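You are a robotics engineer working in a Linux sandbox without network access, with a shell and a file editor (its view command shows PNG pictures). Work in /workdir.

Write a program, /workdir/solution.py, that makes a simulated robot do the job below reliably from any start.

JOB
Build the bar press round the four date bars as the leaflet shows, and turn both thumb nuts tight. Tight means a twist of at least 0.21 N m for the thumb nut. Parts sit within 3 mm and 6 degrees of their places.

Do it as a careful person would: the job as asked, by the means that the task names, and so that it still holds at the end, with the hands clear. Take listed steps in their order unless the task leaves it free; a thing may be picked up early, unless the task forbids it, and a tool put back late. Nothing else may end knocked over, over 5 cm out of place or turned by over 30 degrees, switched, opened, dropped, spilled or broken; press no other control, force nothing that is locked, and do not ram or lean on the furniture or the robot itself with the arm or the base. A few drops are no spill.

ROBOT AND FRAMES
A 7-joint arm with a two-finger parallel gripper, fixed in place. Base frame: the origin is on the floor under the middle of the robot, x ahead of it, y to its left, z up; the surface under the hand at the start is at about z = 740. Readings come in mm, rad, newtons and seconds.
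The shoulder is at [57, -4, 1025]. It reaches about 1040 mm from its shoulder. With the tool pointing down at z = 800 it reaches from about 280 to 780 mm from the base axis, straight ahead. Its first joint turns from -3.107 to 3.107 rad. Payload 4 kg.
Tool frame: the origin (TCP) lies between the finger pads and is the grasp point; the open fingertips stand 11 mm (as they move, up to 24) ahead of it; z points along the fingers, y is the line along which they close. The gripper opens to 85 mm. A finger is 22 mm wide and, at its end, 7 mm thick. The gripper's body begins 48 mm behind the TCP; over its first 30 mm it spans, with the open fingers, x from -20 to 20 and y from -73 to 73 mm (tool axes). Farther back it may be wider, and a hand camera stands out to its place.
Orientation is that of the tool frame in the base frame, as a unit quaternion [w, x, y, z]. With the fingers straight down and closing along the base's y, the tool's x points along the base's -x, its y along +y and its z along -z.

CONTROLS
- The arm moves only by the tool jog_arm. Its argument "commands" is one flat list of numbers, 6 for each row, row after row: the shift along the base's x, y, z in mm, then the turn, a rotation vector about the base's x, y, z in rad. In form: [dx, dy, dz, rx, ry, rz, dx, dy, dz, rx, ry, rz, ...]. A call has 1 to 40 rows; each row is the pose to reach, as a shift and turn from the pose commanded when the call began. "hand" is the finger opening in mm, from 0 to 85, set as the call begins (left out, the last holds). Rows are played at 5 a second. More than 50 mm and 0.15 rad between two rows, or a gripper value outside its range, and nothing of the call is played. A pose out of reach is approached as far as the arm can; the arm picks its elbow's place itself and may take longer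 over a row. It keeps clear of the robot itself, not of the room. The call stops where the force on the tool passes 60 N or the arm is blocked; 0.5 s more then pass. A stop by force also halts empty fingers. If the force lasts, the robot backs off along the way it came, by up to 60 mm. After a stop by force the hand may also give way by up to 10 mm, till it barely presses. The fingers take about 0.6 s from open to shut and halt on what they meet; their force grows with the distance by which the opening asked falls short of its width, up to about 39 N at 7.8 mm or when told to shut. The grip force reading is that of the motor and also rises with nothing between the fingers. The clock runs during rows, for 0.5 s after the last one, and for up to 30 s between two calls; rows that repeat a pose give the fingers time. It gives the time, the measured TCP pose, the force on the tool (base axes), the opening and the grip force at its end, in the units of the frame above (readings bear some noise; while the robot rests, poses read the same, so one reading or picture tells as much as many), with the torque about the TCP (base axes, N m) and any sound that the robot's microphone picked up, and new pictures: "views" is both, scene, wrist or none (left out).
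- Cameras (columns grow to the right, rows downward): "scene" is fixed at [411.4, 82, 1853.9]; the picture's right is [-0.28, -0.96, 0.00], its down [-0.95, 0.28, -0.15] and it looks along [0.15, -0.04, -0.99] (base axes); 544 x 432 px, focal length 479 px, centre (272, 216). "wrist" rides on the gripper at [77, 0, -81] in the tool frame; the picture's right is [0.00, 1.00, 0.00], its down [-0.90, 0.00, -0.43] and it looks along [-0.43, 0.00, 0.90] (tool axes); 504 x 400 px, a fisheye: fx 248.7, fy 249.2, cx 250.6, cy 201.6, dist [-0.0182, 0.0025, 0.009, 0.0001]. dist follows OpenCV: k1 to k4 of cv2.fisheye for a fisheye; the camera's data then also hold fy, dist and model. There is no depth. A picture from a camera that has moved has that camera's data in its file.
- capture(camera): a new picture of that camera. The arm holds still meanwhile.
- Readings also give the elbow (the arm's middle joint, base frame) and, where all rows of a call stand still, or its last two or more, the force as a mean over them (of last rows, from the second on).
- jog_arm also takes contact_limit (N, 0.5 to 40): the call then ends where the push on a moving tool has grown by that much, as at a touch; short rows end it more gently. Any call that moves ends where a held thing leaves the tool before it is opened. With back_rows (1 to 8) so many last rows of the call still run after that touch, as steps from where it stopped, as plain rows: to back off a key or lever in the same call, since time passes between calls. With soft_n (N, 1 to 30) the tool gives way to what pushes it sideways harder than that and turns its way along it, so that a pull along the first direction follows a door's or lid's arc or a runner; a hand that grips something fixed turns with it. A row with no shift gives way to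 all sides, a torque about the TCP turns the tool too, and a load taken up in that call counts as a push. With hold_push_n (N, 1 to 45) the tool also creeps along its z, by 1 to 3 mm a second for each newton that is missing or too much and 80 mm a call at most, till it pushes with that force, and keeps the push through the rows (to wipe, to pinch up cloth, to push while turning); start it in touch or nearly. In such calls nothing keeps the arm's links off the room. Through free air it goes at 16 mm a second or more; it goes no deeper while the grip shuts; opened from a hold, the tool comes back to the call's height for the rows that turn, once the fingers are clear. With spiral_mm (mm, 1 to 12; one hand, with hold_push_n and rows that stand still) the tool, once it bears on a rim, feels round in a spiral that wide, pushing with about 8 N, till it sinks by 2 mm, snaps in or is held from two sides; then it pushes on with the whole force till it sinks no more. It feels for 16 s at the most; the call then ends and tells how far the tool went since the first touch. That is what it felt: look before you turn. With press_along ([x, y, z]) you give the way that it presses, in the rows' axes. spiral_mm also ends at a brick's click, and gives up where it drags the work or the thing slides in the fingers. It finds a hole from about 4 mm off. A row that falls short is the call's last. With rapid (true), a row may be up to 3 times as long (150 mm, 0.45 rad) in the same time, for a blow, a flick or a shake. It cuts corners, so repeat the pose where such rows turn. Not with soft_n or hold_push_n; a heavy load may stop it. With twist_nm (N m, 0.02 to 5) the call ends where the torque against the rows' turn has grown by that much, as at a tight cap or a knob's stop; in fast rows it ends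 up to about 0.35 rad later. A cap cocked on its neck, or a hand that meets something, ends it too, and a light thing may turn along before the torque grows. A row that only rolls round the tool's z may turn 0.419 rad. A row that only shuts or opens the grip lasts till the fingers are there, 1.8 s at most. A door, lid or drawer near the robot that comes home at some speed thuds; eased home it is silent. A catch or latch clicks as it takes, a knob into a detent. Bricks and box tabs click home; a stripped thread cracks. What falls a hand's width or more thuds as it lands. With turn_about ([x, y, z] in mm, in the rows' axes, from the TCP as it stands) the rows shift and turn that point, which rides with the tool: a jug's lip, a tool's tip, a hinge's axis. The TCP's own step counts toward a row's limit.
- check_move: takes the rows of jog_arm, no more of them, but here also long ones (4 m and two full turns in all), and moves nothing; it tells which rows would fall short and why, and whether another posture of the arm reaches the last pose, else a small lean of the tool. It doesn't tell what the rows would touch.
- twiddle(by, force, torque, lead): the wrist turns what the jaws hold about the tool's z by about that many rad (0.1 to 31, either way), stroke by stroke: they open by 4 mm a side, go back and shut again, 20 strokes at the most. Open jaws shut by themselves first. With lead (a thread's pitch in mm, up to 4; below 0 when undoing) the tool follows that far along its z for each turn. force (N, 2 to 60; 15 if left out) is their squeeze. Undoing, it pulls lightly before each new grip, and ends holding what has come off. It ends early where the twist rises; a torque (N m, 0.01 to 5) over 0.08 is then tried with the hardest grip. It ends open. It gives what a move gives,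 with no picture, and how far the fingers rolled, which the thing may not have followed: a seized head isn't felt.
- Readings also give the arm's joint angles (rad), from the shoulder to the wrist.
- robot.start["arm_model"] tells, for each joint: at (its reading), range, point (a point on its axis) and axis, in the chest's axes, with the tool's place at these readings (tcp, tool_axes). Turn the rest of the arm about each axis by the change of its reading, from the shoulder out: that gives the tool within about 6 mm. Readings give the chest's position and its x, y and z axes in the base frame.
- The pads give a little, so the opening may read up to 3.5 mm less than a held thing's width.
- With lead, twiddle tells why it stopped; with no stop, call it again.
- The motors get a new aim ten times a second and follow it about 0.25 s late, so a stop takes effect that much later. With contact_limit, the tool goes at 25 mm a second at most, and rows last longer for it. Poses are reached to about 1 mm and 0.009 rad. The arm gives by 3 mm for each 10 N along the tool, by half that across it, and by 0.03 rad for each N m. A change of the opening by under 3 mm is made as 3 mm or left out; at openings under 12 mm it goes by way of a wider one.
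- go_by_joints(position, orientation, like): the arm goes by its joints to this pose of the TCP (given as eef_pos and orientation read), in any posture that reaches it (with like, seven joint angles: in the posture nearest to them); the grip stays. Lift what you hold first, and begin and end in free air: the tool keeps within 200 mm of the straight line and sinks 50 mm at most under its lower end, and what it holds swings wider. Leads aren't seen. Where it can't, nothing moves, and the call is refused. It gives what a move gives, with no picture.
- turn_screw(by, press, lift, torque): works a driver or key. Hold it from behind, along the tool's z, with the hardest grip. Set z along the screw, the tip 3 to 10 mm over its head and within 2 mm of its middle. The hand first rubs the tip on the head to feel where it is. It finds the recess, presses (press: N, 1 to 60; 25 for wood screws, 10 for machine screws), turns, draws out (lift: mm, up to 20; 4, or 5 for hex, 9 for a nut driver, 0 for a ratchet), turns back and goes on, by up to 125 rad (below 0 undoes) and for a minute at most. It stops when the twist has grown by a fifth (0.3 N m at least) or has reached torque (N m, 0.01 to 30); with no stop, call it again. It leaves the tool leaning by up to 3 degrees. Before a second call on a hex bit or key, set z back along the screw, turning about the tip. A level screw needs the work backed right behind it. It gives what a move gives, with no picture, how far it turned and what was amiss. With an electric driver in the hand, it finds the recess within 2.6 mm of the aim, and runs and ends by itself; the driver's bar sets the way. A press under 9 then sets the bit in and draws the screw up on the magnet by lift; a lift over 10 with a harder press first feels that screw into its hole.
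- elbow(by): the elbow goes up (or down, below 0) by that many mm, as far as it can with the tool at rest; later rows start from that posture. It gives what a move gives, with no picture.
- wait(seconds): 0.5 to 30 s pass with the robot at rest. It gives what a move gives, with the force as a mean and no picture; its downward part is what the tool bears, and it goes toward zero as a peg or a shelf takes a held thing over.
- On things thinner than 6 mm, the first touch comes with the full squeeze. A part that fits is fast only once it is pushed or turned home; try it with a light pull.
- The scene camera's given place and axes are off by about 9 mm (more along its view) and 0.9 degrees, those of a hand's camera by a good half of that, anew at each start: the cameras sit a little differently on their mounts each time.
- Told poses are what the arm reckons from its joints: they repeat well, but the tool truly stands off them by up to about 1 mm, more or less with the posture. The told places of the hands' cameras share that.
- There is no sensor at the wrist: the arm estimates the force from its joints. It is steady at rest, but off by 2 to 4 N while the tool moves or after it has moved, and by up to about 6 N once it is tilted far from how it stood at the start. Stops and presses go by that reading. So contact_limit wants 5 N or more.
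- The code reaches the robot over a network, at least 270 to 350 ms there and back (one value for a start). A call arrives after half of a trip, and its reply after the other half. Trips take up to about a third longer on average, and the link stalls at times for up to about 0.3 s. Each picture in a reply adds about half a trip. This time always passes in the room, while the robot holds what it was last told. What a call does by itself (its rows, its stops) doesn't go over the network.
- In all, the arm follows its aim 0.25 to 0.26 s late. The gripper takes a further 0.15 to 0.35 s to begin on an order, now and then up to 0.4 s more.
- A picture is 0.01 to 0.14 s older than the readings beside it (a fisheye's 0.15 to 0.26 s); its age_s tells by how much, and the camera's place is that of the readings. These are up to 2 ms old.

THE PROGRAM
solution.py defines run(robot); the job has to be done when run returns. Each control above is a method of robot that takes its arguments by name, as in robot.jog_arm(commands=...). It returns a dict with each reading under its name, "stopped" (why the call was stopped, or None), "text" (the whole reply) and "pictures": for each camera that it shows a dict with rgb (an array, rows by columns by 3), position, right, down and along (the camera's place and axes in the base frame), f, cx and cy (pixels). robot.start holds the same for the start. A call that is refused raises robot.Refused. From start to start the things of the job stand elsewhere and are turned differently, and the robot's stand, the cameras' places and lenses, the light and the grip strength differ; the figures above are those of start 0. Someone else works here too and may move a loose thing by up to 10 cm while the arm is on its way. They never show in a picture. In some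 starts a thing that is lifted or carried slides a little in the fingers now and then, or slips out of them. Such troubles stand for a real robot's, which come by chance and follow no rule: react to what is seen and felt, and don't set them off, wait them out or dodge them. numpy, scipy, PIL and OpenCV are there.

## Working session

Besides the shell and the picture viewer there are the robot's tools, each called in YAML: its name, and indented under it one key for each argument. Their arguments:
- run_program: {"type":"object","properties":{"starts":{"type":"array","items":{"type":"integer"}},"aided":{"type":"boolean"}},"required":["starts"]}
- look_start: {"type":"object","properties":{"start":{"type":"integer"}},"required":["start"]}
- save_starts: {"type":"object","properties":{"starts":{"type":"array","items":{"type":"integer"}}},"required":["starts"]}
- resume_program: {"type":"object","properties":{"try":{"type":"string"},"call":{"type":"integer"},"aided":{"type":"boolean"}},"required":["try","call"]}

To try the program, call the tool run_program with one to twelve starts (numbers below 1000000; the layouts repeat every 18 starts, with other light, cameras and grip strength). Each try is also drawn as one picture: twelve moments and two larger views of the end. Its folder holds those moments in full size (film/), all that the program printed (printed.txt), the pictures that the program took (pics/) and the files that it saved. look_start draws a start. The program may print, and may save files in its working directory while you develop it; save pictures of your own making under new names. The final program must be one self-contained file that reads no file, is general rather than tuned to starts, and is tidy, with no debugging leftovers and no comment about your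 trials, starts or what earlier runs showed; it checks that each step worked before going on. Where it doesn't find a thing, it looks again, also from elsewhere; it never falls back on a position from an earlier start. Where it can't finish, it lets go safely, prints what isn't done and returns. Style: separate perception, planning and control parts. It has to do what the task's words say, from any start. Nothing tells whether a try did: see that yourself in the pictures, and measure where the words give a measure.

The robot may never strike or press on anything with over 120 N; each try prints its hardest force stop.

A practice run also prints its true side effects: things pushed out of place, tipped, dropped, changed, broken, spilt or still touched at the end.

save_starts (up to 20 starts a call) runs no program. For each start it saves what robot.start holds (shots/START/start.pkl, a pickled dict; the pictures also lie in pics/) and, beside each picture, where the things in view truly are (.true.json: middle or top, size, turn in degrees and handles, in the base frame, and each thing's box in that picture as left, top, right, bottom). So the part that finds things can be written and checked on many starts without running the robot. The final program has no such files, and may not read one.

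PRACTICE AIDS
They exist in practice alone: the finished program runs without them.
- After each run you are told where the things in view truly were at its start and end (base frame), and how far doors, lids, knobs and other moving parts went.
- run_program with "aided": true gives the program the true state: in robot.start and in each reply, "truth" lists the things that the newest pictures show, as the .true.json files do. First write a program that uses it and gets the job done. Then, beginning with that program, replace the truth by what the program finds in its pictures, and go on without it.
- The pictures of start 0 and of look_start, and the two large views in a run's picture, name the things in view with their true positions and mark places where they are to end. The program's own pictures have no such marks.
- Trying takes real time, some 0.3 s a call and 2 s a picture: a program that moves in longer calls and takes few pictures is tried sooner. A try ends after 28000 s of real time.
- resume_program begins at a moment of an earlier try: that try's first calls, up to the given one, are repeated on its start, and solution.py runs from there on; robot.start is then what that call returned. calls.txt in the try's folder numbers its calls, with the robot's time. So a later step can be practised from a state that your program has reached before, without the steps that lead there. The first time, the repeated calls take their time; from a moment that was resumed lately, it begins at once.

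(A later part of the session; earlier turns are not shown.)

```bash
cd /workdir; cat src/40_plan.py src/50_arm.py
```

```text
# ======================================================================================================
# Planning
# ======================================================================================================

DOWN = pose(turn=Y * np.pi)
SHOULDER = np.array([60.0, 0.0, 1025.0])
WRIST_LENGTH = 310.0
EASY_REACH, FULL_REACH = 712.0, 724.0  # from the shoulder to the wrist
SAFE_Z = TABLE_Z + STUD_TOP + 14  # the hand and its load travel above this
LEAFLET_SLOPE = 60 * DEG


@dataclass
class Handling:
    """How a kind of part is held and put in."""
    width: float  # between the pads
    tip: float  # the fingertips' height over its foot
    offsets: tuple  # where along it the fingers may take it
    rim: float  # the height over its seat at which it enters
    squeeze: float = 0.0  # by how much soft food is squeezed; hard parts get the full grip

    @property
    def shut(self):
        return self.width - self.squeeze if self.squeeze else 0.0


HANDLING = {
    WALL: Handling(16, 11, (0, 17.5, -17.5, 35, -35), 13),
    PLATE: Handling(4, 17, (0, 12, -12, 22, -22), 28),
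    BAR: Handling(27, 12, (0, 9, -9, 18, -18), 32, squeeze=2.7),
    BLOCK: Handling(18, 17, (0, 8, -8), 12),
    BEAM: Handling(28, 3.5, (0, 20, -20, 35, -35), 37),
    SPACER: Handling(22, 2, (0,), 23),
    NUT: Handling(29, 4.7, (0,), 11),
}
FLOOR = BASE_TOP + 0.7
SEAT_HEIGHTS = {WALL: FLOOR, PLATE: FLOOR, BAR: FLOOR, BLOCK: FLOOR + 20, BEAM: FLOOR + 54, SPACER: FLOOR + 68,
                NUT: FLOOR + 80.3}


def all_seats(scene, shape):
    """The places of this kind of part in the press; plates and cells go by the walls as they stand."""
    base, height = scene.base.place, SEAT_HEIGHTS[shape]
    if shape is WALL:
        return [base @ pose((0, -PIN_Y, height)), base @ pose((0, PIN_Y, height), Z * np.pi)]
    if shape is BEAM:
        return [base @ pose(Z * height)]
    if shape in (SPACER, NUT):
        return [base @ pose((x, 0, height)) for x in (-STUD_X, STUD_X)]
    right, left = sorted((inverse(base) @ wall.place for wall in scene.built if wall.shape is WALL),
                         key=lambda wall: wall[1, 3])
    seats = []
    for x in GROOVES if shape is PLATE else CELLS:
        one, two = apply(right, (x, 8, 28)), apply(left, (-x, 8, 28))
        seats.append(base @ pose((*(one + two)[:2] / 2, height), Z * heading(two - one)))
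    return seats


def free_seats(scene, shape):
    taken = [thing.place[:2, 3] for thing in scene.built if thing.shape is shape]
    return [seat for seat in all_seats(scene, shape) if all(np.linalg.norm(seat[:2, 3] - t) > 12 for t in taken)]


def closest_equal(thing, place):
    """Of the places in which the thing looks as it does, the one that is turned least from this place."""
    if thing.shape.turns > 2:
        middle = pose(thing.centre, turn_between(place[:3, 2], thing.place[:3, 2])) @ pose(turn=place[:3, :3])
        return middle @ pose(-thing.shape.centre)
    return max(thing.shape.equals(thing.place), key=lambda equal: equal[:3, 0] @ place[:3, 0])


def misfit(thing, place):
    """How far the thing is from the place: the shift of its middle, and its turn."""
    turn = rotation_vector(inverse(place) @ closest_equal(thing, place))
    return np.linalg.norm(thing.centre - apply(place, thing.shape.centre)), np.linalg.norm(turn)


def lean_and_yaw(tool):
    """Splits the tool's turn into a yaw of the tool pointing down and a lean that follows it."""
    lean = turn_between(-Z, tool[:3, 2])
    return lean, heading((pose(turn=-lean) @ tool @ DOWN)[:3, 0])


def tool_pose(position, yaw, lean=(0, 0, 0)):
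    return pose(position, lean) @ pose(turn=Z * yaw) @ DOWN


def middle_yaw(position):
    """The yaw at which the last joint stands in the middle of its range."""
    return np.pi + heading(position - SHOULDER)


def wrist_offset(tool):
    return apply(tool, -WRIST_LENGTH * Z) - SHOULDER


def within_reach(tool):
    """The pose, leaning as far as it must for the arm to reach it with ease."""
    while np.linalg.norm(wrist_offset(tool)) > EASY_REACH and tool[2, 2] < -0.5:
        axis = unit(np.cross(tool[:3, 2], wrist_offset(tool)))
        tool = nudged(tool, pose(tool[:3, 3]), np.array([0, 0, 0, *axis * 0.01]))
    return tool


def posture_cost(tool):
    wrist = wrist_offset(tool)
    turn = abs(wrap(lean_and_yaw(tool)[1] - middle_yaw(tool[:3, 3]))) / DEG
    if np.linalg.norm(wrist) > FULL_REACH or np.hypot(*wrist[:2]) < 240 or turn > 155:
        return np.inf
    return 0.3 * max(0, np.linalg.norm(wrist) - EASY_REACH) + 0.01 * turn + 0.1 * max(0, turn - 115)


@functools.lru_cache(maxsize=None)
def hand_points(gap):
    spacings = [10] + 2 * [4, 6, 8, 8] + [20, 12]
    return np.vstack([solid.surface(spacing) for solid, spacing in zip(gripper(gap) + WRIST, spacings)])


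class Room:
    """What the hand has to keep clear of."""

    def __init__(self, scene, without=None):
        self.scene = scene
        supports = scene.mats + scene.racks
        self.solids = [(solid, 2.0 if thing in supports else 5.0)
                       for thing in scene.things if thing is not without for solid in thing.solids()]
        self.middles = np.array([solid.place[:3, 3] for solid, _ in self.solids])
        self.radii = np.array([np.linalg.norm(solid.half) for solid, _ in self.solids])
        sideways = [thing.centre[1] for thing in scene.things]
        self.right = min(scene.low[1] - 35, min(sideways) - 110)
        self.left = max(scene.high[1] + 35, max(sideways) + 110)

    def crowding(self, points):
        """0 if the points are well clear, more the tighter it gets, and infinite where they touch."""
        height = points[:, 2] - TABLE_Z
        leaflet = height * np.cos(LEAFLET_SLOPE) - (points[:, 0] - self.scene.high[0] + 10) * np.sin(LEAFLET_SLOPE)
        gaps = [(height.min(), 2.0), (leaflet.min(), 8.0),
                (min(points[:, 1].min() - self.right, self.left - points[:, 1].max()), 8.0)]
        points = points[height < STUD_TOP + 15]
        if len(points):
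            outside = np.maximum(0, np.maximum(points.min(0) - self.middles, self.middles - points.max(0)))
            near = np.flatnonzero(np.linalg.norm(outside, axis=1) < self.radii + 5)
            gaps += [(self.solids[k][0].distance(points).min(), self.solids[k][1]) for k in near]
        if min(gap for gap, _ in gaps) < 0.8:
            return np.inf
        return sum(0.5 * max(0, wanted - gap) ** 2 for gap, wanted in gaps)

    def cost(self, tool, gap, way=Z):
        """How hard it is for the hand to stand there with this opening, coming from that way."""
        cost = posture_cost(tool)
        for back in (0, 20) if np.isfinite(cost) else ():
            cost += self.crowding(apply(shifted(tool, back * way), hand_points(round(gap))))
        return cost


@dataclass
class Pick:
    tool: np.ndarray
    opening: float
    grip: np.ndarray  # the part's place in the tool's frame once it is held
    handling: Handling
    cost: float
    turn_over: np.ndarray = None  # the turn that sets a toppled part up again


def release_opening(handling):
    return min(85, max(handling.width + 6, 13))


def best_seat(room, shape, grip, seats):
    """The cost and the place of the seat that is best reached with this grip. Soft food is let go above it."""
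    handling = HANDLING[shape]
    options = [(np.inf, None, None)]
    goals = [(seat, goal) for seat in seats for goal in shape.equals(seat)]
    for seat, goal in sorted(goals, key=lambda pair: posture_cost(pair[1] @ inverse(grip)))[:8]:
        for more in (0, 2, 4) if shape is BAR else (0,):
            drop = handling.rim - handling.tip + 3 + more if shape is BAR else 0
            tool = shifted(goal, drop * Z) @ inverse(grip)
            cost = room.cost(tool, release_opening(handling)) + 2 * more
            cost += posture_cost(shifted(tool, Z * (handling.rim + 5 - drop))) + 0.2 * tilt(tool @ DOWN) / DEG
            options.append((cost, goal, drop))
    return min(options, key=lambda option: option[0])


def grasps(shape):
    """The tool's poses in the part's frame that hold it, each with a cost, cheapest first."""
    handling = HANDLING[shape]
    pitches = (0, 8, -8, 16, -16) if shape.turns <= 2 else (0, 10, -10)
    options = []
    for yaw, offset, pitch, higher in itertools.product(np.arange(max(2, shape.turns)) * 2 * np.pi / max(2, shape.turns),
                                                        handling.offsets, pitches, (0, 2, 4)):
        tip = pose((offset, 0, handling.tip + higher), Z * yaw) @ pose(turn=Y * pitch * DEG) @ DOWN
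        cost = 0.1 * abs(offset) + abs(pitch) * (3 if shape.turns > 2 else 0.4) + 3 * higher
        options.append((cost, tip @ pose(-Z * finger_reach(handling.width))))
    return sorted(options, key=lambda option: option[0])


def best_approach(room, tool, handling, rolls):
    """The cost, pose and opening for taking hold there. Rolled fingers set the part straight as they shut."""
    pads = tool @ pose(Z * (finger_reach(handling.width) - 6))
    best = (np.inf, None, None)
    for roll, spare in itertools.product(rolls, (18, 12, 8)):
        rolled = nudged(tool, pads, np.array([0, 0, 0, roll * DEG, 0, 0]))
        opening = min(85, handling.width + spare + abs(roll) / 3)
        cost = 0.7 * abs(roll) + 0.04 * (18 - spare) ** 2 + 0.1 * tilt(rolled @ DOWN) / DEG
        if cost + posture_cost(rolled) < best[0]:
            way = -rolled[:3, 2]
            cost += room.cost(rolled, opening, way)
            cost += room.crowding(apply(rolled, hand_points(round(handling.width + 2))))
            best = min(best, (cost, rolled, opening), key=lambda option: option[0])
    return best


def plan_pick(scene, part, seats):
    """The best way to take the part so that it can go into one of the seats, or with no seats just to take it."""
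    if tilt(part.place) > 50 * DEG:
        return plan_turn_over(scene, part)
    room, handling, best = Room(scene, part), HANDLING[part.shape], None
    for cost, grasp in grasps(part.shape):
        if best and cost > best.cost - 0.5:
            break
        taking, tool, opening = best_approach(room, part.place @ grasp, handling, (0, 5, -5, 10, -10, 15, -15, 20, -20))
        cost += taking
        if seats and np.isfinite(cost):
            cost += best_seat(room, part.shape, inverse(grasp), seats)[0]
        if cost < (best.cost if best else np.inf):
            best = Pick(tool, opening, inverse(grasp), handling, cost)
    return best


def plan_turn_over(scene, part):
    """A leaning hold on the ends of a toppled part, from which the hand can swing it upright."""
    room, shape, best = Room(scene, part), part.shape, None
    axis = unit(np.cross(part.place[:3, 2], Z))
    width = shape.size[0]
    if shape.turns <= 2:
        which = np.argmax(np.abs(axis @ part.place[:3, :2]))
        axis, width = part.place[:3, which] * np.sign(axis @ part.place[:3, which]), shape.size[which]
    if width > 80:
        return None
    handling = Handling(width, 0, (0,), 0, HANDLING[shape].squeeze)
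    swing = min(tilt(part.place), 90 * DEG)
    for side, lean, short, deeper in itertools.product((1, -1), (25, 35, 45, 55), (0, 12, 24), (4, 1, -2)):
        along = pose(turn=-axis * lean * DEG)[:3, :3] @ unit(-Z + axis * axis[2])
        tip = pose(part.centre, np.column_stack([np.cross(side * axis, along), side * axis, along]))
        grasp = tip @ pose(Z * (deeper - finger_reach(width)))
        cost, tool, opening = best_approach(room, grasp, handling, (0,))
        turn = axis * (swing - short * DEG)
        grip = inverse(grasp) @ part.place
        cost += 0.5 * short - 2 * deeper
        if cost < (best.cost if best else np.inf):
            aside = spare_place(room, shape, (pose(turn=turn) @ part.place)[:3, :3], grip, handling, part.centre)
            if aside is not None:
                best = Pick(tool, opening, grip, handling, cost, turn)
    return best


def spare_place(room, shape, turn, grip, handling, near):
    """A free and flat place near by on which the held part can be put down, turned so but for its yaw."""
    scene = room.scene
    lying = [pose(turn=Z * yaw) @ shape.resting(turn) for yaw in np.array([0, 45, -45, 90, -90, 180]) * DEG]
    lying = [place for place in lying if apply(place @ inverse(grip), hand_points(round(handling.width)))[:, 2].min() > 1]
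    spots = np.stack(np.meshgrid(*[np.arange(a + 40, b - 40, 20) for a, b in zip(scene.low, scene.high)]), -1).reshape(-1, 2)
    for spot in sorted(spots, key=lambda spot: np.linalg.norm(spot - near[:2]) + 0.3 * np.linalg.norm(spot - SHOULDER[:2])):
        for place in lying:
            outline = apply(place, shape.skin[::3]) * (1, 1, 0)
            outline = (*spot, 0) + outline + 10 * unit(outline)
            ground = scene.ground(outline, scene.mats + scene.racks + [scene.base])
            on_table = np.all((outline[:, :2] > scene.low + 10) & (outline[:, :2] < scene.high - 10))
            if on_table and np.ptp(ground) < 1 and ground[0] < TABLE_Z + MAT.size[2] + 1:
                place = shifted(place, (*spot, ground[0]))
                if (room.crowding(outline + Z * (ground[0] + 9)) < 1
                        and room.cost(place @ inverse(grip), min(85, handling.width + 18)) < 10):
                    return place
    return None


def raised(tool, load):
    """The pose, as high as it must be for the fingers and these points of their load to pass over everything."""
    tips = apply(tool, np.vstack([load, hand_points(40)]))
    return shifted(tool, Z * max(0, SAFE_Z - tips[:, 2].min()))


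def camera_at(camera, position, yaw, pitch=0.0):
    """The tool's pose that puts the camera there; the pitch swings its view from the fingers outward."""
    tool = tool_pose((0, 0, 0), yaw) @ pose(turn=Y * pitch)
    for _ in range(3):
        tool = within_reach(shifted(tool, position - apply(tool, camera.mount[:3, 3])))
    return tool


def survey_poses(camera, again):
    """Views that together show the table; they differ each time that it is looked over again."""
    shift = 35 * np.array([np.sin(2.1 * again), np.sin(1.3 * again)])
    spots = [(490, 120), (490, 380), (690, 360), (720, 120), (720, -120), (690, -340), (490, -340), (490, -120)]
    return [camera_at(camera, np.array([*(spot + shift), TABLE_Z + 320 - 30 * (again % 2)]), np.pi) for spot in spots]


def calibration_poses(camera, base):
    """Views of the base from all round, with the tool leaning this way and that."""
    top = apply(base.place, Z * BASE_TOP)
    poses = []
    for yaw, pitch, height in ((-130, 22, 230), (-70, -8, 215), (-40, 28, 200), (0, 5, 260), (40, 28, 200),
                               (70, -8, 215), (130, 22, 230)):
        yaw = middle_yaw(top) + yaw * DEG
        sight = (tool_pose((0, 0, 0), yaw) @ pose(turn=Y * (pitch + 14) * DEG) @ camera.mount)[:3, 2]
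        tool = camera_at(camera, top + sight * height / sight[2], yaw, pitch * DEG)
        poses.append(within_reach(raised(tool, np.zeros((1, 3)))))
    return poses


def pull_needed(scene):
    """The shift of the base that brings its far stud within the reach of a hand that points straight down."""
    studs = [tool_pose(seat[:3, 3] + Z * (HANDLING[NUT].rim + 35), 0) for seat in all_seats(scene, NUT)]
    far = max((wrist_offset(tool) for tool in studs), key=np.linalg.norm)
    if np.linalg.norm(far) < FULL_REACH - 2:
        return np.zeros(3)
    return -unit(far * (1, 1, 0)) * min(40, np.linalg.norm(far) - EASY_REACH)


# ======================================================================================================
# Control: the arm
# ======================================================================================================

class Trouble(Exception):
    """A step didn't work; the table has to be looked over before it is tried again."""


class Arm:
    def __init__(self, robot):
        self.robot = robot
        self.camera = Camera(robot.start)
        self.load = np.zeros((1, 3))  # points of what the hand holds, in the tool's frame
        self.yaw = middle_yaw(np.array(robot.start["eef_pos"])) + robot.start["joint angles"][6]
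        self.read(robot.start)

    def read(self, reply):
        self.reply = reply
        self.tool = tool_place(reply)
        self.gap = reply["finger_gap"]
        expected = middle_yaw(self.tool[:3, 3]) + reply["joint angles"][6]
        self.yaw = expected + wrap(lean_and_yaw(self.tool)[1] - expected)
        return reply

    def jog(self, rows, **options):
        return self.read(self.robot.jog_arm(commands=[float(value) for row in rows for value in row], **options))

    def rows_to(self, target, step):
        """Rows along a straight line; the yaw goes the way round that the last joint allows."""
        lean, yaw = lean_and_yaw(target)
        middle = middle_yaw(target[:3, 3])
        yaw = self.yaw + wrap(yaw - self.yaw) if abs(wrap(yaw - self.yaw)) < 0.3 else middle + wrap(yaw - middle)
        start = np.array([*self.tool[:3, 3], *lean_and_yaw(self.tool)[0], self.yaw])
        way = np.array([*target[:3, 3], *lean, yaw]) - start
        whole = abs(way[6]) < 2.4
        way = way if whole else way * 2 / abs(way[6])
        count = int(np.clip(np.ceil(max(np.linalg.norm(way[:3]) / step, (np.linalg.norm(way[3:6]) + abs(way[6])) / 0.13)), 1, 37))
        rows = []
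        for point in start + np.linspace(0, 1, count + 1)[1:, None] * way:
            turn = rotation_vector(tool_pose(point[:3], point[6], point[3:6]) @ inverse(self.tool))
            rows.append([*(point[:3] - start[:3]), *turn])
        return rows, whole

    def move(self, target, step=40, look=False, **options):
        """Goes there in a straight line. Tells whether it got there without a stop."""
        while True:
            rows, whole = self.rows_to(target, step)
            views = "wrist" if look and whole else "none"
            if self.jog(rows + rows[-1:] * (2 if look else 1), views=views, **options)["stopped"]:
                return False
            if whole:
                return True

    def feel(self, target, step, limit=6, **options):
        """Goes there by steps of this length, but stops at a touch. Tells whether it touched nothing."""
        return self.move(target, step, contact_limit=limit, **options)

    def trim(self, target, within=0.25):
        """Makes the last small corrections to a pose."""
        for _ in range(4):
            if np.linalg.norm(target[:2, 3] - self.tool[:2, 3]) < within and self.error(target) < 4 * within:
                return
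            self.move(target)

    def error(self, target):
        """How far the tool is off: in mm, with its turn taken at a hand's length."""
        return np.linalg.norm(target[:3, 3] - self.tool[:3, 3]) + 80 * np.linalg.norm(rotation_vector(inverse(target) @ self.tool))

    def rise(self, **options):
        """Goes straight up to where the hand and its load pass over everything."""
        above = raised(self.tool, self.load)
        if above[2, 3] > self.tool[2, 3] + 3:
            if np.linalg.norm(wrist_offset(above)) > FULL_REACH:
                above = raised(within_reach(above), self.load)
            self.move(above, 25, **options)

    def travel(self, target, **options):
        """Goes over everything to the place above the target."""
        self.rise()
        above = raised(target, self.load)
        if np.linalg.norm(wrist_offset(above)) > FULL_REACH:
            above = raised(within_reach(above), self.load)
        if not self.move(above, **options) or self.error(above) > 15:
            raise Trouble(f"the arm didn't get there: {self.reply['stopped']}")

    def set_hand(self, opening):
        self.jog([[0] * 6] * 4, hand=float(opening))

    def view(self):
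        """The picture of the last move, or else a new one."""
        if "wrist" not in self.reply["pictures"] or self.reply["stopped"]:
            self.jog([[0] * 6] * 2, views="wrist")
        return View(self.camera, self.reply)

    def look_from(self, target, **options):
        self.travel(target, look=True, **options)
        return self.view()
```

```bash
cd /workdir; cat src/60_job.py; cat dev/dbg.py dev/h.py
```

```text
# ======================================================================================================
# Control: the job
# ======================================================================================================

ATTEMPTS = 8
THREAD_PITCH = 1.25
TIGHT = 0.32  # N m; well over the twist that is asked for


class Unfinished(Exception):
    """The job can't be taken any further."""


def search_pattern(step):
    """Offsets in ever wider rings round a guess."""
    return [np.zeros(3)] + [ring * step * out for ring in (1, 2, 3) for out in circle(6 * ring, 0.5 * ring)]


class Builder:
    def __init__(self, robot):
        self.arm = Arm(robot)
        self.scene = None
        self.surveys = 0
        self.held = None  # the part in the hand, and the pick that took it
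        self.pick = None

    # Looking

    def survey(self):
        views = [self.arm.look_from(tool, hand=85) for tool in survey_poses(self.arm.camera, self.surveys)]
        self.surveys += 1
        return views

    def get_bearings(self):
        """Finds the table, the base and the parts, and the camera's true place on the hand."""
        camera = self.arm.camera
        for _ in range(4):
            views = self.survey()
            camera.balance(views)
            self.scene = scene = find_scene(views)
            if scene is None:
                continue
            scene.base = calibrate(camera, scene.base, [self.arm.look_from(tool)
                                                        for tool in calibration_poses(camera, scene.base)])
            if scene.base.score > 0.65:
                scene.mats = [fit([mat], views, spread_of(4, 0.1, 0, 2))[0] for mat in scene.mats]
                scene.find_loose(views)
                return
            camera.mount = camera.told_mount
        raise Unfinished("the base wasn't found")

    def take_stock(self):
        """Looks the whole table over again."""
        for _ in range(3):
            views = self.survey()
            if self.scene.find_press(views):
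                self.scene.find_loose(views)
                return
        raise Unfinished("the press wasn't found again")

    def study(self, part):
        """Looks at a loose part from both sides and fits it anew."""
        arm, scene = self.arm, self.scene
        yaw = heading(part.place[:3, 0]) if part.shape.turns <= 2 else middle_yaw(part.centre)
        yaw = min((yaw, yaw + np.pi), key=lambda yaw: abs(wrap(yaw - middle_yaw(part.centre))))
        room, views = Room(scene), []
        for side in (-1, 1):
            poses = [within_reach(raised(tool_pose(part.centre, yaw) @ pose((-15, side * by, 0)), arm.load))
                     for by in (60, 30, 0, -25)]
            clear = [tool for tool in poses if room.crowding(apply(tool, hand_points(60))) < 5]
            views.append(arm.look_from((clear or poses[2:])[0], hand=60))
        self.update(part, scene.settle(part, views, 4, self.others(part), toppled=True))
        return views

    def others(self, part):
        return [thing for thing in self.scene.things if thing is not part]

    @staticmethod
    def update(part, fitted):
        if fitted.score < FOUND:
            raise Trouble(f"the {part.shape.name} isn't where it was")
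        part.place, part.score = fitted.place, fitted.score

    # Taking and putting down

    def plan(self, part):
        pick = plan_pick(self.scene, part, free_seats(self.scene, part.shape)) or plan_pick(self.scene, part, [])
        if pick is None:
            raise Trouble(f"there is no way to take the {part.shape.name}")
        return pick

    def take(self, part):
        """Looks at the part, takes it and lifts it."""
        arm = self.arm
        views = self.study(part)
        for _ in range(3):
            pick = self.plan(part)
            top = apply(part.place, part.shape.skin)[:, 2].max()
            back = (top + 10 - apply(pick.tool, Z * finger_reach(pick.opening))[2]) / -pick.tool[2, 2]
            before = pick.tool @ pose(-Z * back)
            arm.travel(before, hand=pick.opening)
            if not arm.feel(before, 8, 8, look=True):
                raise Trouble(f"something is in the way above the {part.shape.name}")
            planned = Thing(part.shape, part.place)
            self.update(part, self.scene.settle(part, views + [arm.view()], 2, self.others(part)))
            if fit([part], [arm.view()], spread_of(1, 1, 1, 1), self.others(part))[0].score < FOUND:
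                raise Trouble(f"the {part.shape.name} was moved")
            shift, turn = misfit(part, planned.place)
            if shift < 3 and turn < 5 * DEG:
                break
        change = closest_equal(part, planned.place) @ inverse(planned.place)
        if not arm.feel(change @ pick.tool, 3, 6) and arm.error(change @ pick.tool) > 4:
            arm.move(before)
            raise Trouble(f"the fingers didn't get round the {part.shape.name}")
        arm.set_hand(pick.handling.shut)
        self.scene.loose.remove(part)
        self.held, self.pick = part, pick
        arm.load = apply(pick.grip, part.shape.skin)
        self.check_hold()
        arm.move(shifted(arm.tool, 20 * Z), 5)
        self.check_hold()
        arm.rise()
        self.check_hold()

    def check_hold(self):
        handling, gap = self.pick.handling, self.arm.gap
        least = handling.shut + 0.5 if handling.squeeze else max(2, handling.width - 3.5)
        if not least < gap < handling.width + 3:
            raise Trouble(f"the {self.held.shape.name} isn't held as it should be (opening {gap:.1f} mm)")

    def measure_hold(self, view, slide):
        """Fits the held part in the view, and gives how far its ends have moved in the fingers."""
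        self.check_hold()
        fitted = fit_held(self.held.shape, self.pick.grip, view, self.scene.press, slide)
        if fitted.score < 0.3:
            raise Trouble(f"the {self.held.shape.name} doesn't show in the hand")
        grip = inverse(view.tool) @ fitted.place
        load = apply(grip, self.held.shape.skin)
        moved = np.linalg.norm(load - self.arm.load, axis=1).max()
        self.pick.grip, self.arm.load = grip, load
        self.held.place = fitted.place
        return moved

    def let_go(self):
        """Opens the hand and takes it up."""
        arm = self.arm
        arm.set_hand(release_opening(self.pick.handling))
        self.held.place = arm.tool @ self.pick.grip
        self.held, arm.load = None, np.zeros((1, 3))
        arm.rise(look=True)

    def put_aside(self):
        """Puts the held part down on a free place, upright as far as the hold allows."""
        arm, scene, part, pick = self.arm, self.scene, self.held, self.pick
        arm.rise()
        room, now = Room(scene), arm.tool @ pick.grip
        if pick.turn_over is None:
            turn = pose(turn=turn_between(now[:3, 2], Z)) @ now
        else:
            turn = pose(turn=pick.turn_over) @ part.place
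        if part.shape is PLATE and pick.turn_over is None:
            empty = [slot for slot in scene.rack_slots()
                     if all(np.linalg.norm(thing.place[:2, 3] - slot[:2, 3]) > 20 for thing in scene.loose)]
            place = best_seat(Room(replace(scene, racks=[])), PLATE, pick.grip, empty)[1]
        else:
            place = spare_place(room, part.shape, turn[:3, :3], pick.grip, pick.handling, now[:3, 3])
        if place is None:
            place = shifted(now, Z * (TABLE_Z - apply(now, part.shape.skin)[:, 2].min()))
        tool = place @ inverse(pick.grip)
        arm.travel(tool)
        arm.feel(shifted(tool, 15 * Z), 8, 8)
        arm.feel(shifted(tool, Z * (1.5 if pick.handling.squeeze else -3)), 1, 5)
        self.let_go()
        scene.loose.append(scene.rested(part))
        return scene.loose[-1]

    def recover(self):
        """Frees the hand and looks the table over."""
        if self.held is not None:
            if self.arm.gap > self.pick.handling.shut + 0.5 + (0 if self.pick.handling.squeeze else 1):
                self.put_aside()
            else:
                self.held, self.arm.load = None, np.zeros((1, 3))
        self.take_stock()

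    # Building

    def over_seat(self):
        """Brings the held part above its seat and looks at both. Gives the seat, in the base's frame, and the drop."""
        arm, scene, shape = self.arm, self.scene, self.held.shape
        for _ in range(3):
            _, seat, drop = best_seat(Room(scene), shape, self.pick.grip, free_seats(scene, shape))
            if seat is None:
                return None, None
            view = arm.look_from(seat @ inverse(self.pick.grip))
            before = scene.base.place
            self.measure_hold(view, 4)
            if not scene.follow_press([view], spread_of(3, 0.3, 0.1, 1.5), [self.held]):
                self.take_stock()
            elif misfit(scene.base, before)[0] < 8:
                break
        _, seat, drop = best_seat(Room(scene), shape, self.pick.grip, free_seats(scene, shape))
        if shape is NUT and (tilt(self.pick.grip @ DOWN) > 4 * DEG or abs(self.pick.grip[0, 3]) > 2.5):
            seat = None
        return (None, None) if seat is None else (inverse(scene.base.place) @ seat, drop)

    def tool_for(self, seat, height, offset=(0, 0, 0)):
        """The tool's pose that holds the part at this height over the seat."""
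        return shifted(self.scene.base.place @ seat, offset + Z * height) @ inverse(self.pick.grip)

    def aim(self, seat):
        """Holds the part just over the rim and measures it against the press."""
        arm = self.arm
        arm.feel(self.tool_for(seat, self.pick.handling.rim + 6), 8, 8, look=True)
        view = arm.view()
        self.measure_hold(view, 2)
        if not self.scene.follow_press([view], spread_of(1.5, 0.3, 0.1, 0.7), [self.held]):
            raise Trouble("the press was moved")

    def insert(self, seat, drop):
        """Lowers the held part into its seat, trying round about where it catches on the rim."""
        arm, shape, rim = self.arm, self.held.shape, self.pick.handling.rim
        for offset in [np.zeros(3)] + search_pattern(0.8)[:10]:
            self.aim(seat)
            arm.move(self.tool_for(seat, rim + 2.5, offset))
            arm.trim(self.tool_for(seat, rim + 2.5, offset))
            start = arm.tool
            entered = arm.feel(shifted(start, -7.5 * Z), 1, 5, look=shape.turns <= 2)
            if entered and shape.turns <= 2:
                entered = self.measure_hold(arm.view(), 2) < 2.5
            if entered:
                depth = rim + 2.5 - drop + (0 if drop else 2.5)
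                arm.feel(shifted(start, -Z * depth), 1.5, 6)
                if (inverse(self.scene.base.place @ seat) @ arm.tool @ self.pick.grip)[2, 3] < drop + 2.2:
                    return
            arm.move(shifted(start, 3 * Z), 5)
        raise Trouble(f"the {shape.name} doesn't go in")

    def check_seated(self, part, seat):
        """Looks whether the part that was let go sits in its seat, and counts it to the press."""
        scene, view = self.scene, self.arm.view()
        guess = Thing(part.shape, scene.base.place @ seat)
        scene.follow_press([view], spread_of(1.5, 0.3, 0.1, 0.7), [guess])
        guess = Thing(part.shape, scene.base.place @ seat)
        seated = fit([guess], [view], spread_of(0.7, 0.2, 0.3, 0.7), scene.press)[0]
        free = fit([guess], [view], spread_of(2, 5, 5, 3), scene.press)[0]
        shift, turn = misfit(free, guess.place)
        if seated.score < FOUND or (free.score > seated.score + 0.1 and (shift > 3 or turn > 5 * DEG)):
            raise Trouble(f"the {part.shape.name} doesn't sit in its place")
        scene.built.append(seated)

    def build_in(self, shape):
        """Takes one part of this kind and builds it in."""
        part = None
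        for attempt in range(ATTEMPTS):
            try:
                parts = sorted((thing for thing in self.scene.loose if thing.shape is shape),
                               key=lambda thing: np.linalg.norm(thing.centre - SHOULDER) + 500 * tilt(thing.place))
                if not parts:
                    raise Trouble(f"no {shape.name} is to be seen")
                part = part if part in parts else parts[attempt // 2 % len(parts)]
                self.take(part)
                seat, drop = self.over_seat() if self.pick.turn_over is None else (None, None)
                if seat is None:
                    part = self.put_aside()
                elif shape is NUT:
                    return self.screw_on(seat)
                else:
                    self.insert(seat, drop)
                    self.let_go()
                    return self.check_seated(part, seat)
            except Trouble as trouble:
                print(f"{trouble}; looking again")
                self.recover()
        raise Unfinished(f"a {shape.name} isn't built in")

    def pull_base_near(self):
        """Draws the base closer by its near stud if the far one is out of reach."""
        arm, scene = self.arm, self.scene
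        pull = pull_needed(scene)
        if not pull.any():
            return
        stud = min((apply(scene.base.place, (x, 0, STUD_TOP - 22)) for x in (-STUD_X, STUD_X)),
                   key=lambda point: np.linalg.norm(point - SHOULDER))
        tool = tool_pose(stud, heading(pull) + np.pi / 2)
        if scene.follow_press([arm.look_from(tool, hand=40)], spread_of(3, 0.3, 0.1, 1.5)) and arm.feel(tool, 5):
            arm.set_hand(0)
            arm.move(shifted(arm.tool, pull), 2)
            arm.set_hand(40)
            scene.move_press(shifted(scene.base.place, pull))
        arm.rise(look=True)
        if not scene.follow_press([arm.view()], spread_of(4, 0.3, 0.1, 3)):
            self.take_stock()

    # The nuts

    def screw_on(self, seat):
        arm, nut, rim = self.arm, self.held, self.pick.handling.rim
        self.aim(seat)
        arm.move(self.tool_for(seat, rim + 2.5, 2.0 * X))
        arm.feel(shifted(arm.tool, -6 * Z), 0.5, 5)
        top = arm.tool[2, 3]
        for offset in search_pattern(0.5):
            arm.move(shifted(arm.tool, 2.5 * Z))
            above = self.tool_for(seat, rim, offset)
            above[2, 3] = top + 2
            arm.trim(above, 0.2)
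            arm.feel(shifted(arm.tool, -7 * Z), 0.5, 5)
            if arm.tool[2, 3] < top - 1.3:
                break
        else:
            raise Trouble("the nut doesn't go onto the stud")
        axis = arm.tool
        self.held, arm.load = None, np.zeros((1, 3))
        for _ in range(8):
            reply = arm.read(arm.robot.twiddle(by=31, lead=THREAD_PITCH))
            if reply["stopped"]:
                break
        arm.rise(look=True)
        self.check_seated(nut, seat)

    def tighten(self):
        arm = self.arm
        for nut in 2 * [thing for thing in self.scene.built if thing.shape is NUT]:
            tool = tool_pose(nut.place[:3, 3] + Z * (HANDLING[NUT].tip + finger_reach(29)), middle_yaw(nut.centre))
            arm.look_from(tool, hand=42)
            arm.feel(tool, 4)
            for _ in range(4):
                if arm.read(arm.robot.twiddle(by=31, lead=THREAD_PITCH, torque=TIGHT))["stopped"]:
                    break
            arm.rise(look=True)

    def build(self):
        self.get_bearings()
        self.pull_base_near()
        for shape, count in PARTS.items():
            for _ in range(count):
                self.build_in(shape)
        self.tighten()


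def run(robot):
    builder = Builder(robot)
    try:
        builder.build()
        print("The press is built and both nuts are tight.")
    except (Unfinished, Trouble, robot.Refused) as reason:
        print(f"Not finished: {reason}")
    builder.arm.rise()


# ---------------- development only ----------------
import pickle as _pk, time as _tm, traceback as _tb
np.set_printoptions(suppress=True, linewidth=220, precision=2)
_LOG=[]; _CALLS=[]; _NOTES=[]; _FITS=[]
def _d(t): return f"{t.shape.name} {t.centre[0]:.1f} {t.centre[1]:.1f} {t.centre[2]:.1f} y{heading(t.place[:3,0])/DEG:.1f} t{tilt(t.place)/DEG:.1f} s{t.score:.2f}"
def _note(*a): _NOTES.append(f"[{len(_LOG)-1}] "+' '.join(str(x) for x in a))
def _truth(t):
    for r in _LOG[::-1]:
        if r.get('truth'):
            c=[q for q in r['truth'] if t.shape.name.replace('beam','bridge') in q['name'] and np.linalg.norm(t.centre-q['centre'])<25]
            if c: q=min(c,key=lambda q:np.linalg.norm(t.centre-q['centre'])); return f"| true d{t.centre-q['centre']} y{q['yaw']:.0f} t{q['tilt']}"
            return '| ?'
    return ''
def _keep(tag,views,things): _FITS.append((len(_LOG)-1,tag,[v.n for v in views],[(t.shape.name,t.place.copy(),t.score) for t in things]))
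class _Robot:
    def __init__(s,r): s._r=r; s.start=r.start; s.Refused=r.Refused; _LOG.append(r.start); _CALLS.append(('start',{})); r.start['n']=0
    def __getattr__(s,name):
        def call(**kw):
            r=getattr(s._r,name)(**kw); r['n']=len(_LOG); _LOG.append(r); _CALLS.append((name,kw))
            l,y=lean_and_yaw(tool_place(r)); st=(r['stopped'] or '')
            st='TOUCH' if 'changed by as much' in st else st[:150]
            k={a:(round(b,1) if isinstance(b,float) else b) for a,b in kw.items() if a!='commands' and b!='none'}
            c=np.array(kw['commands'][-6:-3]) if 'commands' in kw else ''
            _NOTES.append(f"   {len(_LOG)-1} {name[:3]} {r['time_s']:.0f}s {c} {k or ''} -> {r['eef_pos']} l{l[:2]/DEG} y{y/DEG:.1f} F{r['force']} g{r['finger_gap']}/{r['finger_force']} q7 {r['joint angles'][6]} {st} {r.get('fingers rolled','')}")
            return r
        return call
def _wrap(owner,name,after=None,before=None):
    f=getattr(owner,name) if owner is not None else globals()[name]
    def g(*a,**k):
        if before: before(*a,**k)
        r=f(*a,**k)
        if after: after(r,*a,**k)
        return r
    if owner is None: globals()[name]=g
    else: setattr(owner,name,g)
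_S={'deep':0}
_wrap(View,'__init__',lambda r,s,c,rep: setattr(s,'n',rep.get('n')))
def _a(r,s,g,v,*a,**k):
    if not _S['deep']: _note('settle',_d(r),_truth(r)); _keep('settle',v,[r])
_wrap(Scene,'settle',_a)
def _a(r,s,v): _S['deep']=0; _note('loose',len(s.loose),s.low,s.high,'; '.join(_d(t) for t in s.things)); _keep('survey',v,s.things)
_wrap(Scene,'find_loose',_a,lambda *a:_S.update(deep=1))
def _a(r,s,v,*a): _note('press',r,'moved',(s.base.place-_S['b'])[:3,3],_d(s.base)); _keep('press',v,s.press)
_wrap(Scene,'follow_press',_a,lambda s,*a:_S.update(b=s.base.place.copy()))
def _a(r,shape,grip,view,*a):
    g=inverse(view.tool)@r.place; _note('held',_d(r),'d',apply(g,shape.centre)-apply(grip,shape.centre),rotation_vector(g@inverse(grip))/DEG,_truth(r)); _keep('held',[view],[r])
_wrap(None,'fit_held',_a)
def _a(r,c,b,v): _note('calib',_d(r),c.mount[:3,3],rotation_vector(inverse(c.told_mount)@c.mount)/DEG,_truth(r)); _S['mount']=c.mount; _S['wood']=c.wood
_wrap(None,'calibrate',_a)
def _a(r,sc,part,seats):
    if r is None: _note('plan none',len(seats))
    else: g=inverse(r.grip); _note('plan',f'cost {r.cost:.1f} open {r.opening:.0f} at',apply(g,Z*finger_reach(r.handling.width)),'lean',np.round(tilt(g@DOWN)/DEG),'tool lean',np.round(tilt(r.tool@DOWN)/DEG),r.turn_over,f'{_tm.process_time()-_S["t"]:.1f}s')
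_wrap(None,'plan_pick',_a,lambda *a:_S.update(t=_tm.process_time()))
def _a(r,s,part,seat): t=s.scene.built[-1]; _note('SEATED',_d(t),'off',(inverse(s.scene.base.place@seat)@t.place)[:3,3],_truth(t)); _keep('seated',[s.arm.view()],s.scene.press)
_wrap(Builder,'check_seated',_a)
_wrap(Builder,'build_in',None,lambda s,shape:_note('=====',shape.name))
_wrap(Builder,'put_aside',None,lambda s:_note('PUT ASIDE'))
_wrap(Trouble,'__init__',None,lambda s,*a:_note('TROUBLE',*a))
_run=run
def run(robot):
    t=_tm.time()
    try: _run(_Robot(robot))
    except Exception: _NOTES.append(_tb.format_exc()); print(_tb.format_exc()[-600:])
    print('calls',len(_LOG),'pics',sum(bool(r.get('pictures')) for r in _LOG),'robot s',_LOG[-1]['time_s'],'real',round(_tm.time()-t),'cpu',round(_tm.process_time()))
    open('notes.txt','w').write('\n'.join(_NOTES)+'\n')
    _pk.dump(_LOG,open('log.pkl','wb')); _pk.dump((_CALLS,_FITS,_S),open('dbg.pkl','wb'))
"""offline harness: exec the src pieces"""
import glob, pickle, sys, time, os
os.environ['OMP_NUM_THREADS']='1'; os.environ['OPENBLAS_NUM_THREADS']='1'
_src=''.join(open(f).read() for f in sorted(glob.glob('/workdir/src/[0-8]*.py')))
open('/workdir/tmp/_all.py','w').write(_src)
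sys.path.insert(0,'/workdir/tmp')
from _all import *
import _all
np.set_printoptions(suppress=True,linewidth=200,precision=2)
SURV=[18,19,20,22,25,26,27,28,30,31,33,35]
def load(path):
    L=pickle.load(open(path,'rb')); cam=Camera(L[0]); vs=[]
    for r in L:
        if 'wrist' in r.get('pictures',{}):
            v=View(cam,r); v.r=r; v.rgb=r['pictures']['wrist']['rgb']; vs.append(v)
    return cam,vs,L
def truths(L):
    tr=[]
    for r in L:
        for t in r.get('truth',[]):
            if not any(q['name']==t['name'] and np.linalg.norm(np.subtract(q['centre'],t['centre']))<6 for q in tr): tr.append(t)
    return tr
def desc(t): return f"{t.shape.name:6s} {t.centre[0]:6.1f} {t.centre[1]:6.1f} {t.centre[2]:5.1f} yaw {heading(t.place[:3,0])/DEG:6.1f} tilt {tilt(t.place)/DEG:4.1f} s {t.score:.2f}"
COL={'mat':(255,255,255),'base':(255,0,255),'wall':(0,255,0),'plate':(255,0,0),'bar':(0,255,255),'block':(255,255,0),'beam':(255,0,255),'spacer':(0,255,0),'nut':(0,0,255)}
def show(v,things,scale=2,crop=None,label=True,others=None,r=12):
    x0,y0,x1,y1=crop or (0,0,504,400)
    im=cv2.resize(v.rgb[y0:y1,x0:x1],None,fx=scale,fy=scale,interpolation=cv2.INTER_CUBIC)
    for t in things:
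        P=v.pixels(visible_edges(v,t,in_the_way(v,t,things if others is None else others)).points); c=COL.get(t.shape.name,(255,0,255))
        for u in P: cv2.circle(im,(int(((u[0]-x0+.5)*scale-.5)*16),int(((u[1]-y0+.5)*scale-.5)*16)),r,c,-1,cv2.LINE_AA,4)
        if len(P) and label: u=(P.mean(0)-(x0,y0))*scale; cv2.putText(im,f'{t.score*100:.0f}',(int(u[0])-8,int(u[1])),0,.45,c,1,cv2.LINE_AA)
    return im
def around(v,t,things=None,size=(120,90),scale=3,**kw):
    c=np.clip(v.pixels(t.centre).astype(int),np.array(size)//2,np.array([504,400])-np.array(size)//2)
    return show(v,things or [t],scale,(c[0]-size[0]//2,c[1]-size[1]//2,c[0]+size[0]//2,c[1]+size[1]//2),**kw)
def save(ims,path,cols=2):
    if not isinstance(ims,list): ims=[ims]; cols=1
    h=max(i.shape[0] for i in ims); w=max(i.shape[1] for i in ims); rows=(len(ims)+cols-1)//cols
    W=np.zeros((rows*h,cols*w,3),np.uint8)
    for k,i in enumerate(ims): W[(k//cols)*h:(k//cols)*h+i.shape[0],(k%cols)*w:(k%cols)*w+i.shape[1]]=i
    cv2.imwrite(path,W[...,::-1])
```

```bash
cd /workdir; ls runs/012_start4 runs/012_start4/film; grep '^\[' runs/012_start4/notes.txt | cut -c1-220 | head -50; cat dev/t1.py
```

```text
runs/012_start4:
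calls.txt
dbg.pkl
film
film.png
log.pkl
notes.txt
pics
printed.txt
solution.py

runs/012_start4/film:
00_0s.png
01_23s.png
02_49s.png
03_84s.png
04_110s.png
05_131s.png
06_168s.png
07_199s.png
08_254s.png
09_318s.png
10_374s.png
11_490s.png
[16] calib base 529.8 0.3 792.3 y10.0 t0.0 s0.79 [ 71.79  -1.2  -89.49] [ 0.44 -0.2   0.2 ] | true d[-0.16  0.27  1.27] y10 t0
[16] loose 20 [ 355. -545.] [776.5 497.5] mat 547.7 -269.5 744.2 y-0.2 t0.0 s0.62; mat 550.8 322.1 744.2 y-0.5 t0.0 s0.49; rack 559.7 319.9 753.8 y89.6 t0.0 s0.56; base 529.8 0.3 792.3 y10.0 t0.0 s0.79; plate 560.2 365.1
[16] ===== wall
[18] settle wall 688.2 320.3 766.5 y89.8 t1.0 s0.62 | true d[0.24 0.29 4.49] y90 t0
[18] plan cost 1.3 open 34 at [ 0.  0. 11.] lean 0.0 tool lean 1.0 None 0.0s
[20] settle wall 688.9 319.9 764.1 y89.6 t0.1 s0.59 | true d[ 0.92 -0.14  2.13] y90 t0
[25] held wall 538.5 -48.2 870.7 y9.8 t0.5 s0.53 d [-0.4   0.98 -0.5 ] [ 0.15 -0.11  0.29] | true d[ 0.51 -1.21  2.65] y10 t1
[25] press True moved [0.67 0.02 0.  ] base 530.5 0.2 792.3 y9.7 t0.1 s0.79
[26] held wall 538.5 -46.8 784.6 y10.0 t0.1 s0.60 d [0.03 0.12 0.07] [-0.04  0.03 -0.13] | true d[ 0.55 -0.75  2.57] y10 t1
[26] press True moved [0.88 0.28 0.66] base 531.3 0.4 792.9 y9.9 t0.2 s0.79
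[34] held wall 539.1 -46.7 785.6 y9.8 t0.4 s0.61 d [-0.01 -0.13  0.01] [0.01 0.07 0.04] | true d[ 0.14 -0.72  2.56] y10 t0
[34] press True moved [-0.55  0.03  0.19] base 530.8 0.4 793.1 y10.0 t0.3 s0.79
[42] held wall 539.0 -46.7 785.0 y10.3 t0.5 s0.59 d [-0.01 -0.04  0.02] [0.03 0.08 0.05] | true d[-0.04 -0.65  3.04] y11 t0
[42] press True moved [ 0.09  0.15 -0.02] base 530.9 0.5 793.1 y10.0 t0.3 s0.79
[50] held wall 539.3 -47.4 785.8 y9.7 t0.3 s0.57 d [-0.04 -0.07 -0.01] [-0.    0.09  0.19] | true d[ 0.31 -0.39  2.75] y10 t0
[50] press True moved [ 0.13 -0.26 -0.04] base 531.1 0.2 793.1 y9.9 t0.4 s0.79
[58] held wall 539.0 -46.2 784.9 y9.8 t0.8 s0.61 d [-0.    0.01 -0.06] [-0.08 -0.02  0.02] | true d[-0.   -0.2   2.91] y10 t0
[58] press True moved [ 0.12 -0.21  0.15] base 531.2 -0.1 793.2 y10.1 t0.4 s0.79
[64] held wall 539.2 -47.2 773.3 y9.8 t0.2 s0.58 d [ 0.    0.08 -0.02] [-0.34  0.7   0.2 ] | true d[ 0.21 -0.18  2.34] y10 t0
[67] press True moved [-0.63 -0.27 -0.04] base 530.6 -0.3 793.2 y9.6 t0.4 s0.79
[67] SEATED wall 538.9 -46.7 766.7 y9.7 t0.4 s0.72 off [0.39 0.77 0.13] | true d[-0.13  0.34  1.68] y10 t0
[67] ===== wall
[69] settle wall 641.9 320.1 763.7 y-90.4 t0.1 s0.73 | true d[0.87 0.14 1.73] y-90 t0
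[69] plan cost 0.8 open 34 at [ 0.  0. 11.] lean 0.0 tool lean 0.0 None 0.0s
[71] settle wall 641.9 320.1 763.8 y-90.4 t0.1 s0.72 | true d[0.88 0.14 1.84] y-90 t0
[76] held wall 523.0 45.4 870.1 y-170.6 t0.6 s0.68 d [-0.14  0.7  -0.8 ] [ 0.07 -0.07  0.09] | true d[ 0.01 -0.61  2.14] y-170 t0
[76] press False moved [0. 0. 0.] base 530.6 -0.3 793.2 y9.6 t0.4 s0.79
[84] loose 18 [ 355. -545.] [776.5 497.5] mat 547.7 -269.5 744.2 y-0.2 t0.0 s0.62; mat 550.8 322.1 744.2 y-0.5 t0.0 s0.49; rack 558.7 319.8 753.6 y89.7 t0.0 s0.59; base 530.8 0.6 794.0 y9.8 t0.4 s0.79; wall 539.2 -45.7 7
[85] TROUBLE the wall isn't held as it should be (opening 85.1 mm)
[85] PUT ASIDE
[98] loose 18 [ 355. -545.] [776.5 497.5] mat 547.7 -269.5 744.2 y-0.2 t0.0 s0.62; mat 550.8 322.1 744.2 y-0.5 t0.0 s0.49; rack 559.9 319.8 753.7 y89.5 t0.0 s0.49; base 530.5 0.8 793.3 y10.0 t0.0 s0.79; wall 539.2 -45.7 
[98] TROUBLE no wall is to be seen
[106] loose 18 [ 355. -545.] [776.5 497.5] mat 547.7 -269.5 744.2 y-0.2 t0.0 s0.62; mat 550.8 322.1 744.2 y-0.5 t0.0 s0.49; rack 558.7 319.9 754.2 y89.6 t0.0 s0.65; base 530.8 -0.1 793.9 y9.7 t0.0 s0.79; wall 539.2 -46.6
[106] TROUBLE no wall is to be seen
[114] loose 18 [ 355. -545.] [776.5 497.5] mat 547.7 -269.5 744.2 y-0.2 t0.0 s0.62; mat 550.8 322.1 744.2 y-0.5 t0.0 s0.49; rack 559.0 320.3 754.3 y89.7 t0.0 s0.75; base 530.7 0.1 793.7 y9.6 t0.0 s0.79; wall 539.0 -46.4 
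[114] TROUBLE no wall is to be seen
[122] loose 18 [ 355. -545.] [776.5 497.5] mat 547.7 -269.5 744.2 y-0.2 t0.0 s0.62; mat 550.8 322.1 744.2 y-0.5 t0.0 s0.49; rack 558.4 319.7 754.2 y89.5 t0.0 s0.51; base 530.6 0.7 793.9 y9.9 t0.0 s0.79; wall 539.1 -45.8 
[122] TROUBLE no wall is to be seen
[130] loose 18 [ 355. -545.] [776.5 497.5] mat 547.7 -269.5 744.2 y-0.2 t0.0 s0.62; mat 550.8 322.1 744.2 y-0.5 t0.0 s0.49; rack 558.7 319.8 753.8 y89.6 t0.0 s0.55; base 531.3 0.2 794.1 y9.8 t0.0 s0.79; wall 539.8 -46.3 
[130] TROUBLE no wall is to be seen
[138] loose 18 [ 355. -545.] [776.5 497.5] mat 547.7 -269.5 744.2 y-0.2 t0.0 s0.62; mat 550.8 322.1 744.2 y-0.5 t0.0 s0.49; rack 559.1 320.2 753.8 y89.7 t0.0 s0.61; base 530.3 0.4 794.0 y10.1 t0.0 s0.79; wall 539.0 -46.0
[138] TROUBLE no wall is to be seen
[146] loose 18 [ 355. -545.] [776.5 497.5] mat 547.7 -269.5 744.2 y-0.2 t0.0 s0.62; mat 550.8 322.1 744.2 y-0.5 t0.0 s0.49; rack 559.0 319.9 754.3 y89.7 t0.0 s0.57; base 531.2 0.5 794.0 y9.8 t0.0 s0.79; wall 539.7 -45.9 
[146] TROUBLE no wall is to be seen
[154] loose 18 [ 355. -545.] [776.5 497.5] mat 547.7 -269.5 744.2 y-0.2 t0.0 s0.62; mat 550.8 322.1 744.2 y-0.5 t0.0 s0.49; rack 559.2 319.9 754.4 y89.6 t0.0 s0.65; base 530.6 -0.0 793.9 y9.8 t0.0 s0.79; wall 539.1 -46.5
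from h import *
K=pickle.load(open('/workdir/dev/k1.pkl','rb'))
for s in SURV:
    cam,vs,L=load(f'/workdir/runs/011_start{s}/log.pkl'); t0=time.time()
    cam.balance(vs[1:7]); ch=Chart(vs[1:7],(300,-700),(950,700))
    g=ch.guesses(BASE,pose(Z*TABLE_Z),3); t1=time.time()
    m=ch.guesses(MAT,pose(Z*TABLE_Z),4); t2=time.time()
    b=calibrate(cam,g[0],vs[7:10] if s in (26,30,35) else vs[7:])
    print(s,cam.wood,[round(float(t.score),2) for t in g],[round(float(t.score),2) for t in m],desc(b),cam.mount[:3,3],K[s][0][:3,3],K[s][1][:3,3],round(t1-t0,1),round(t2-t1,1),round(time.time()-t2,1))
```

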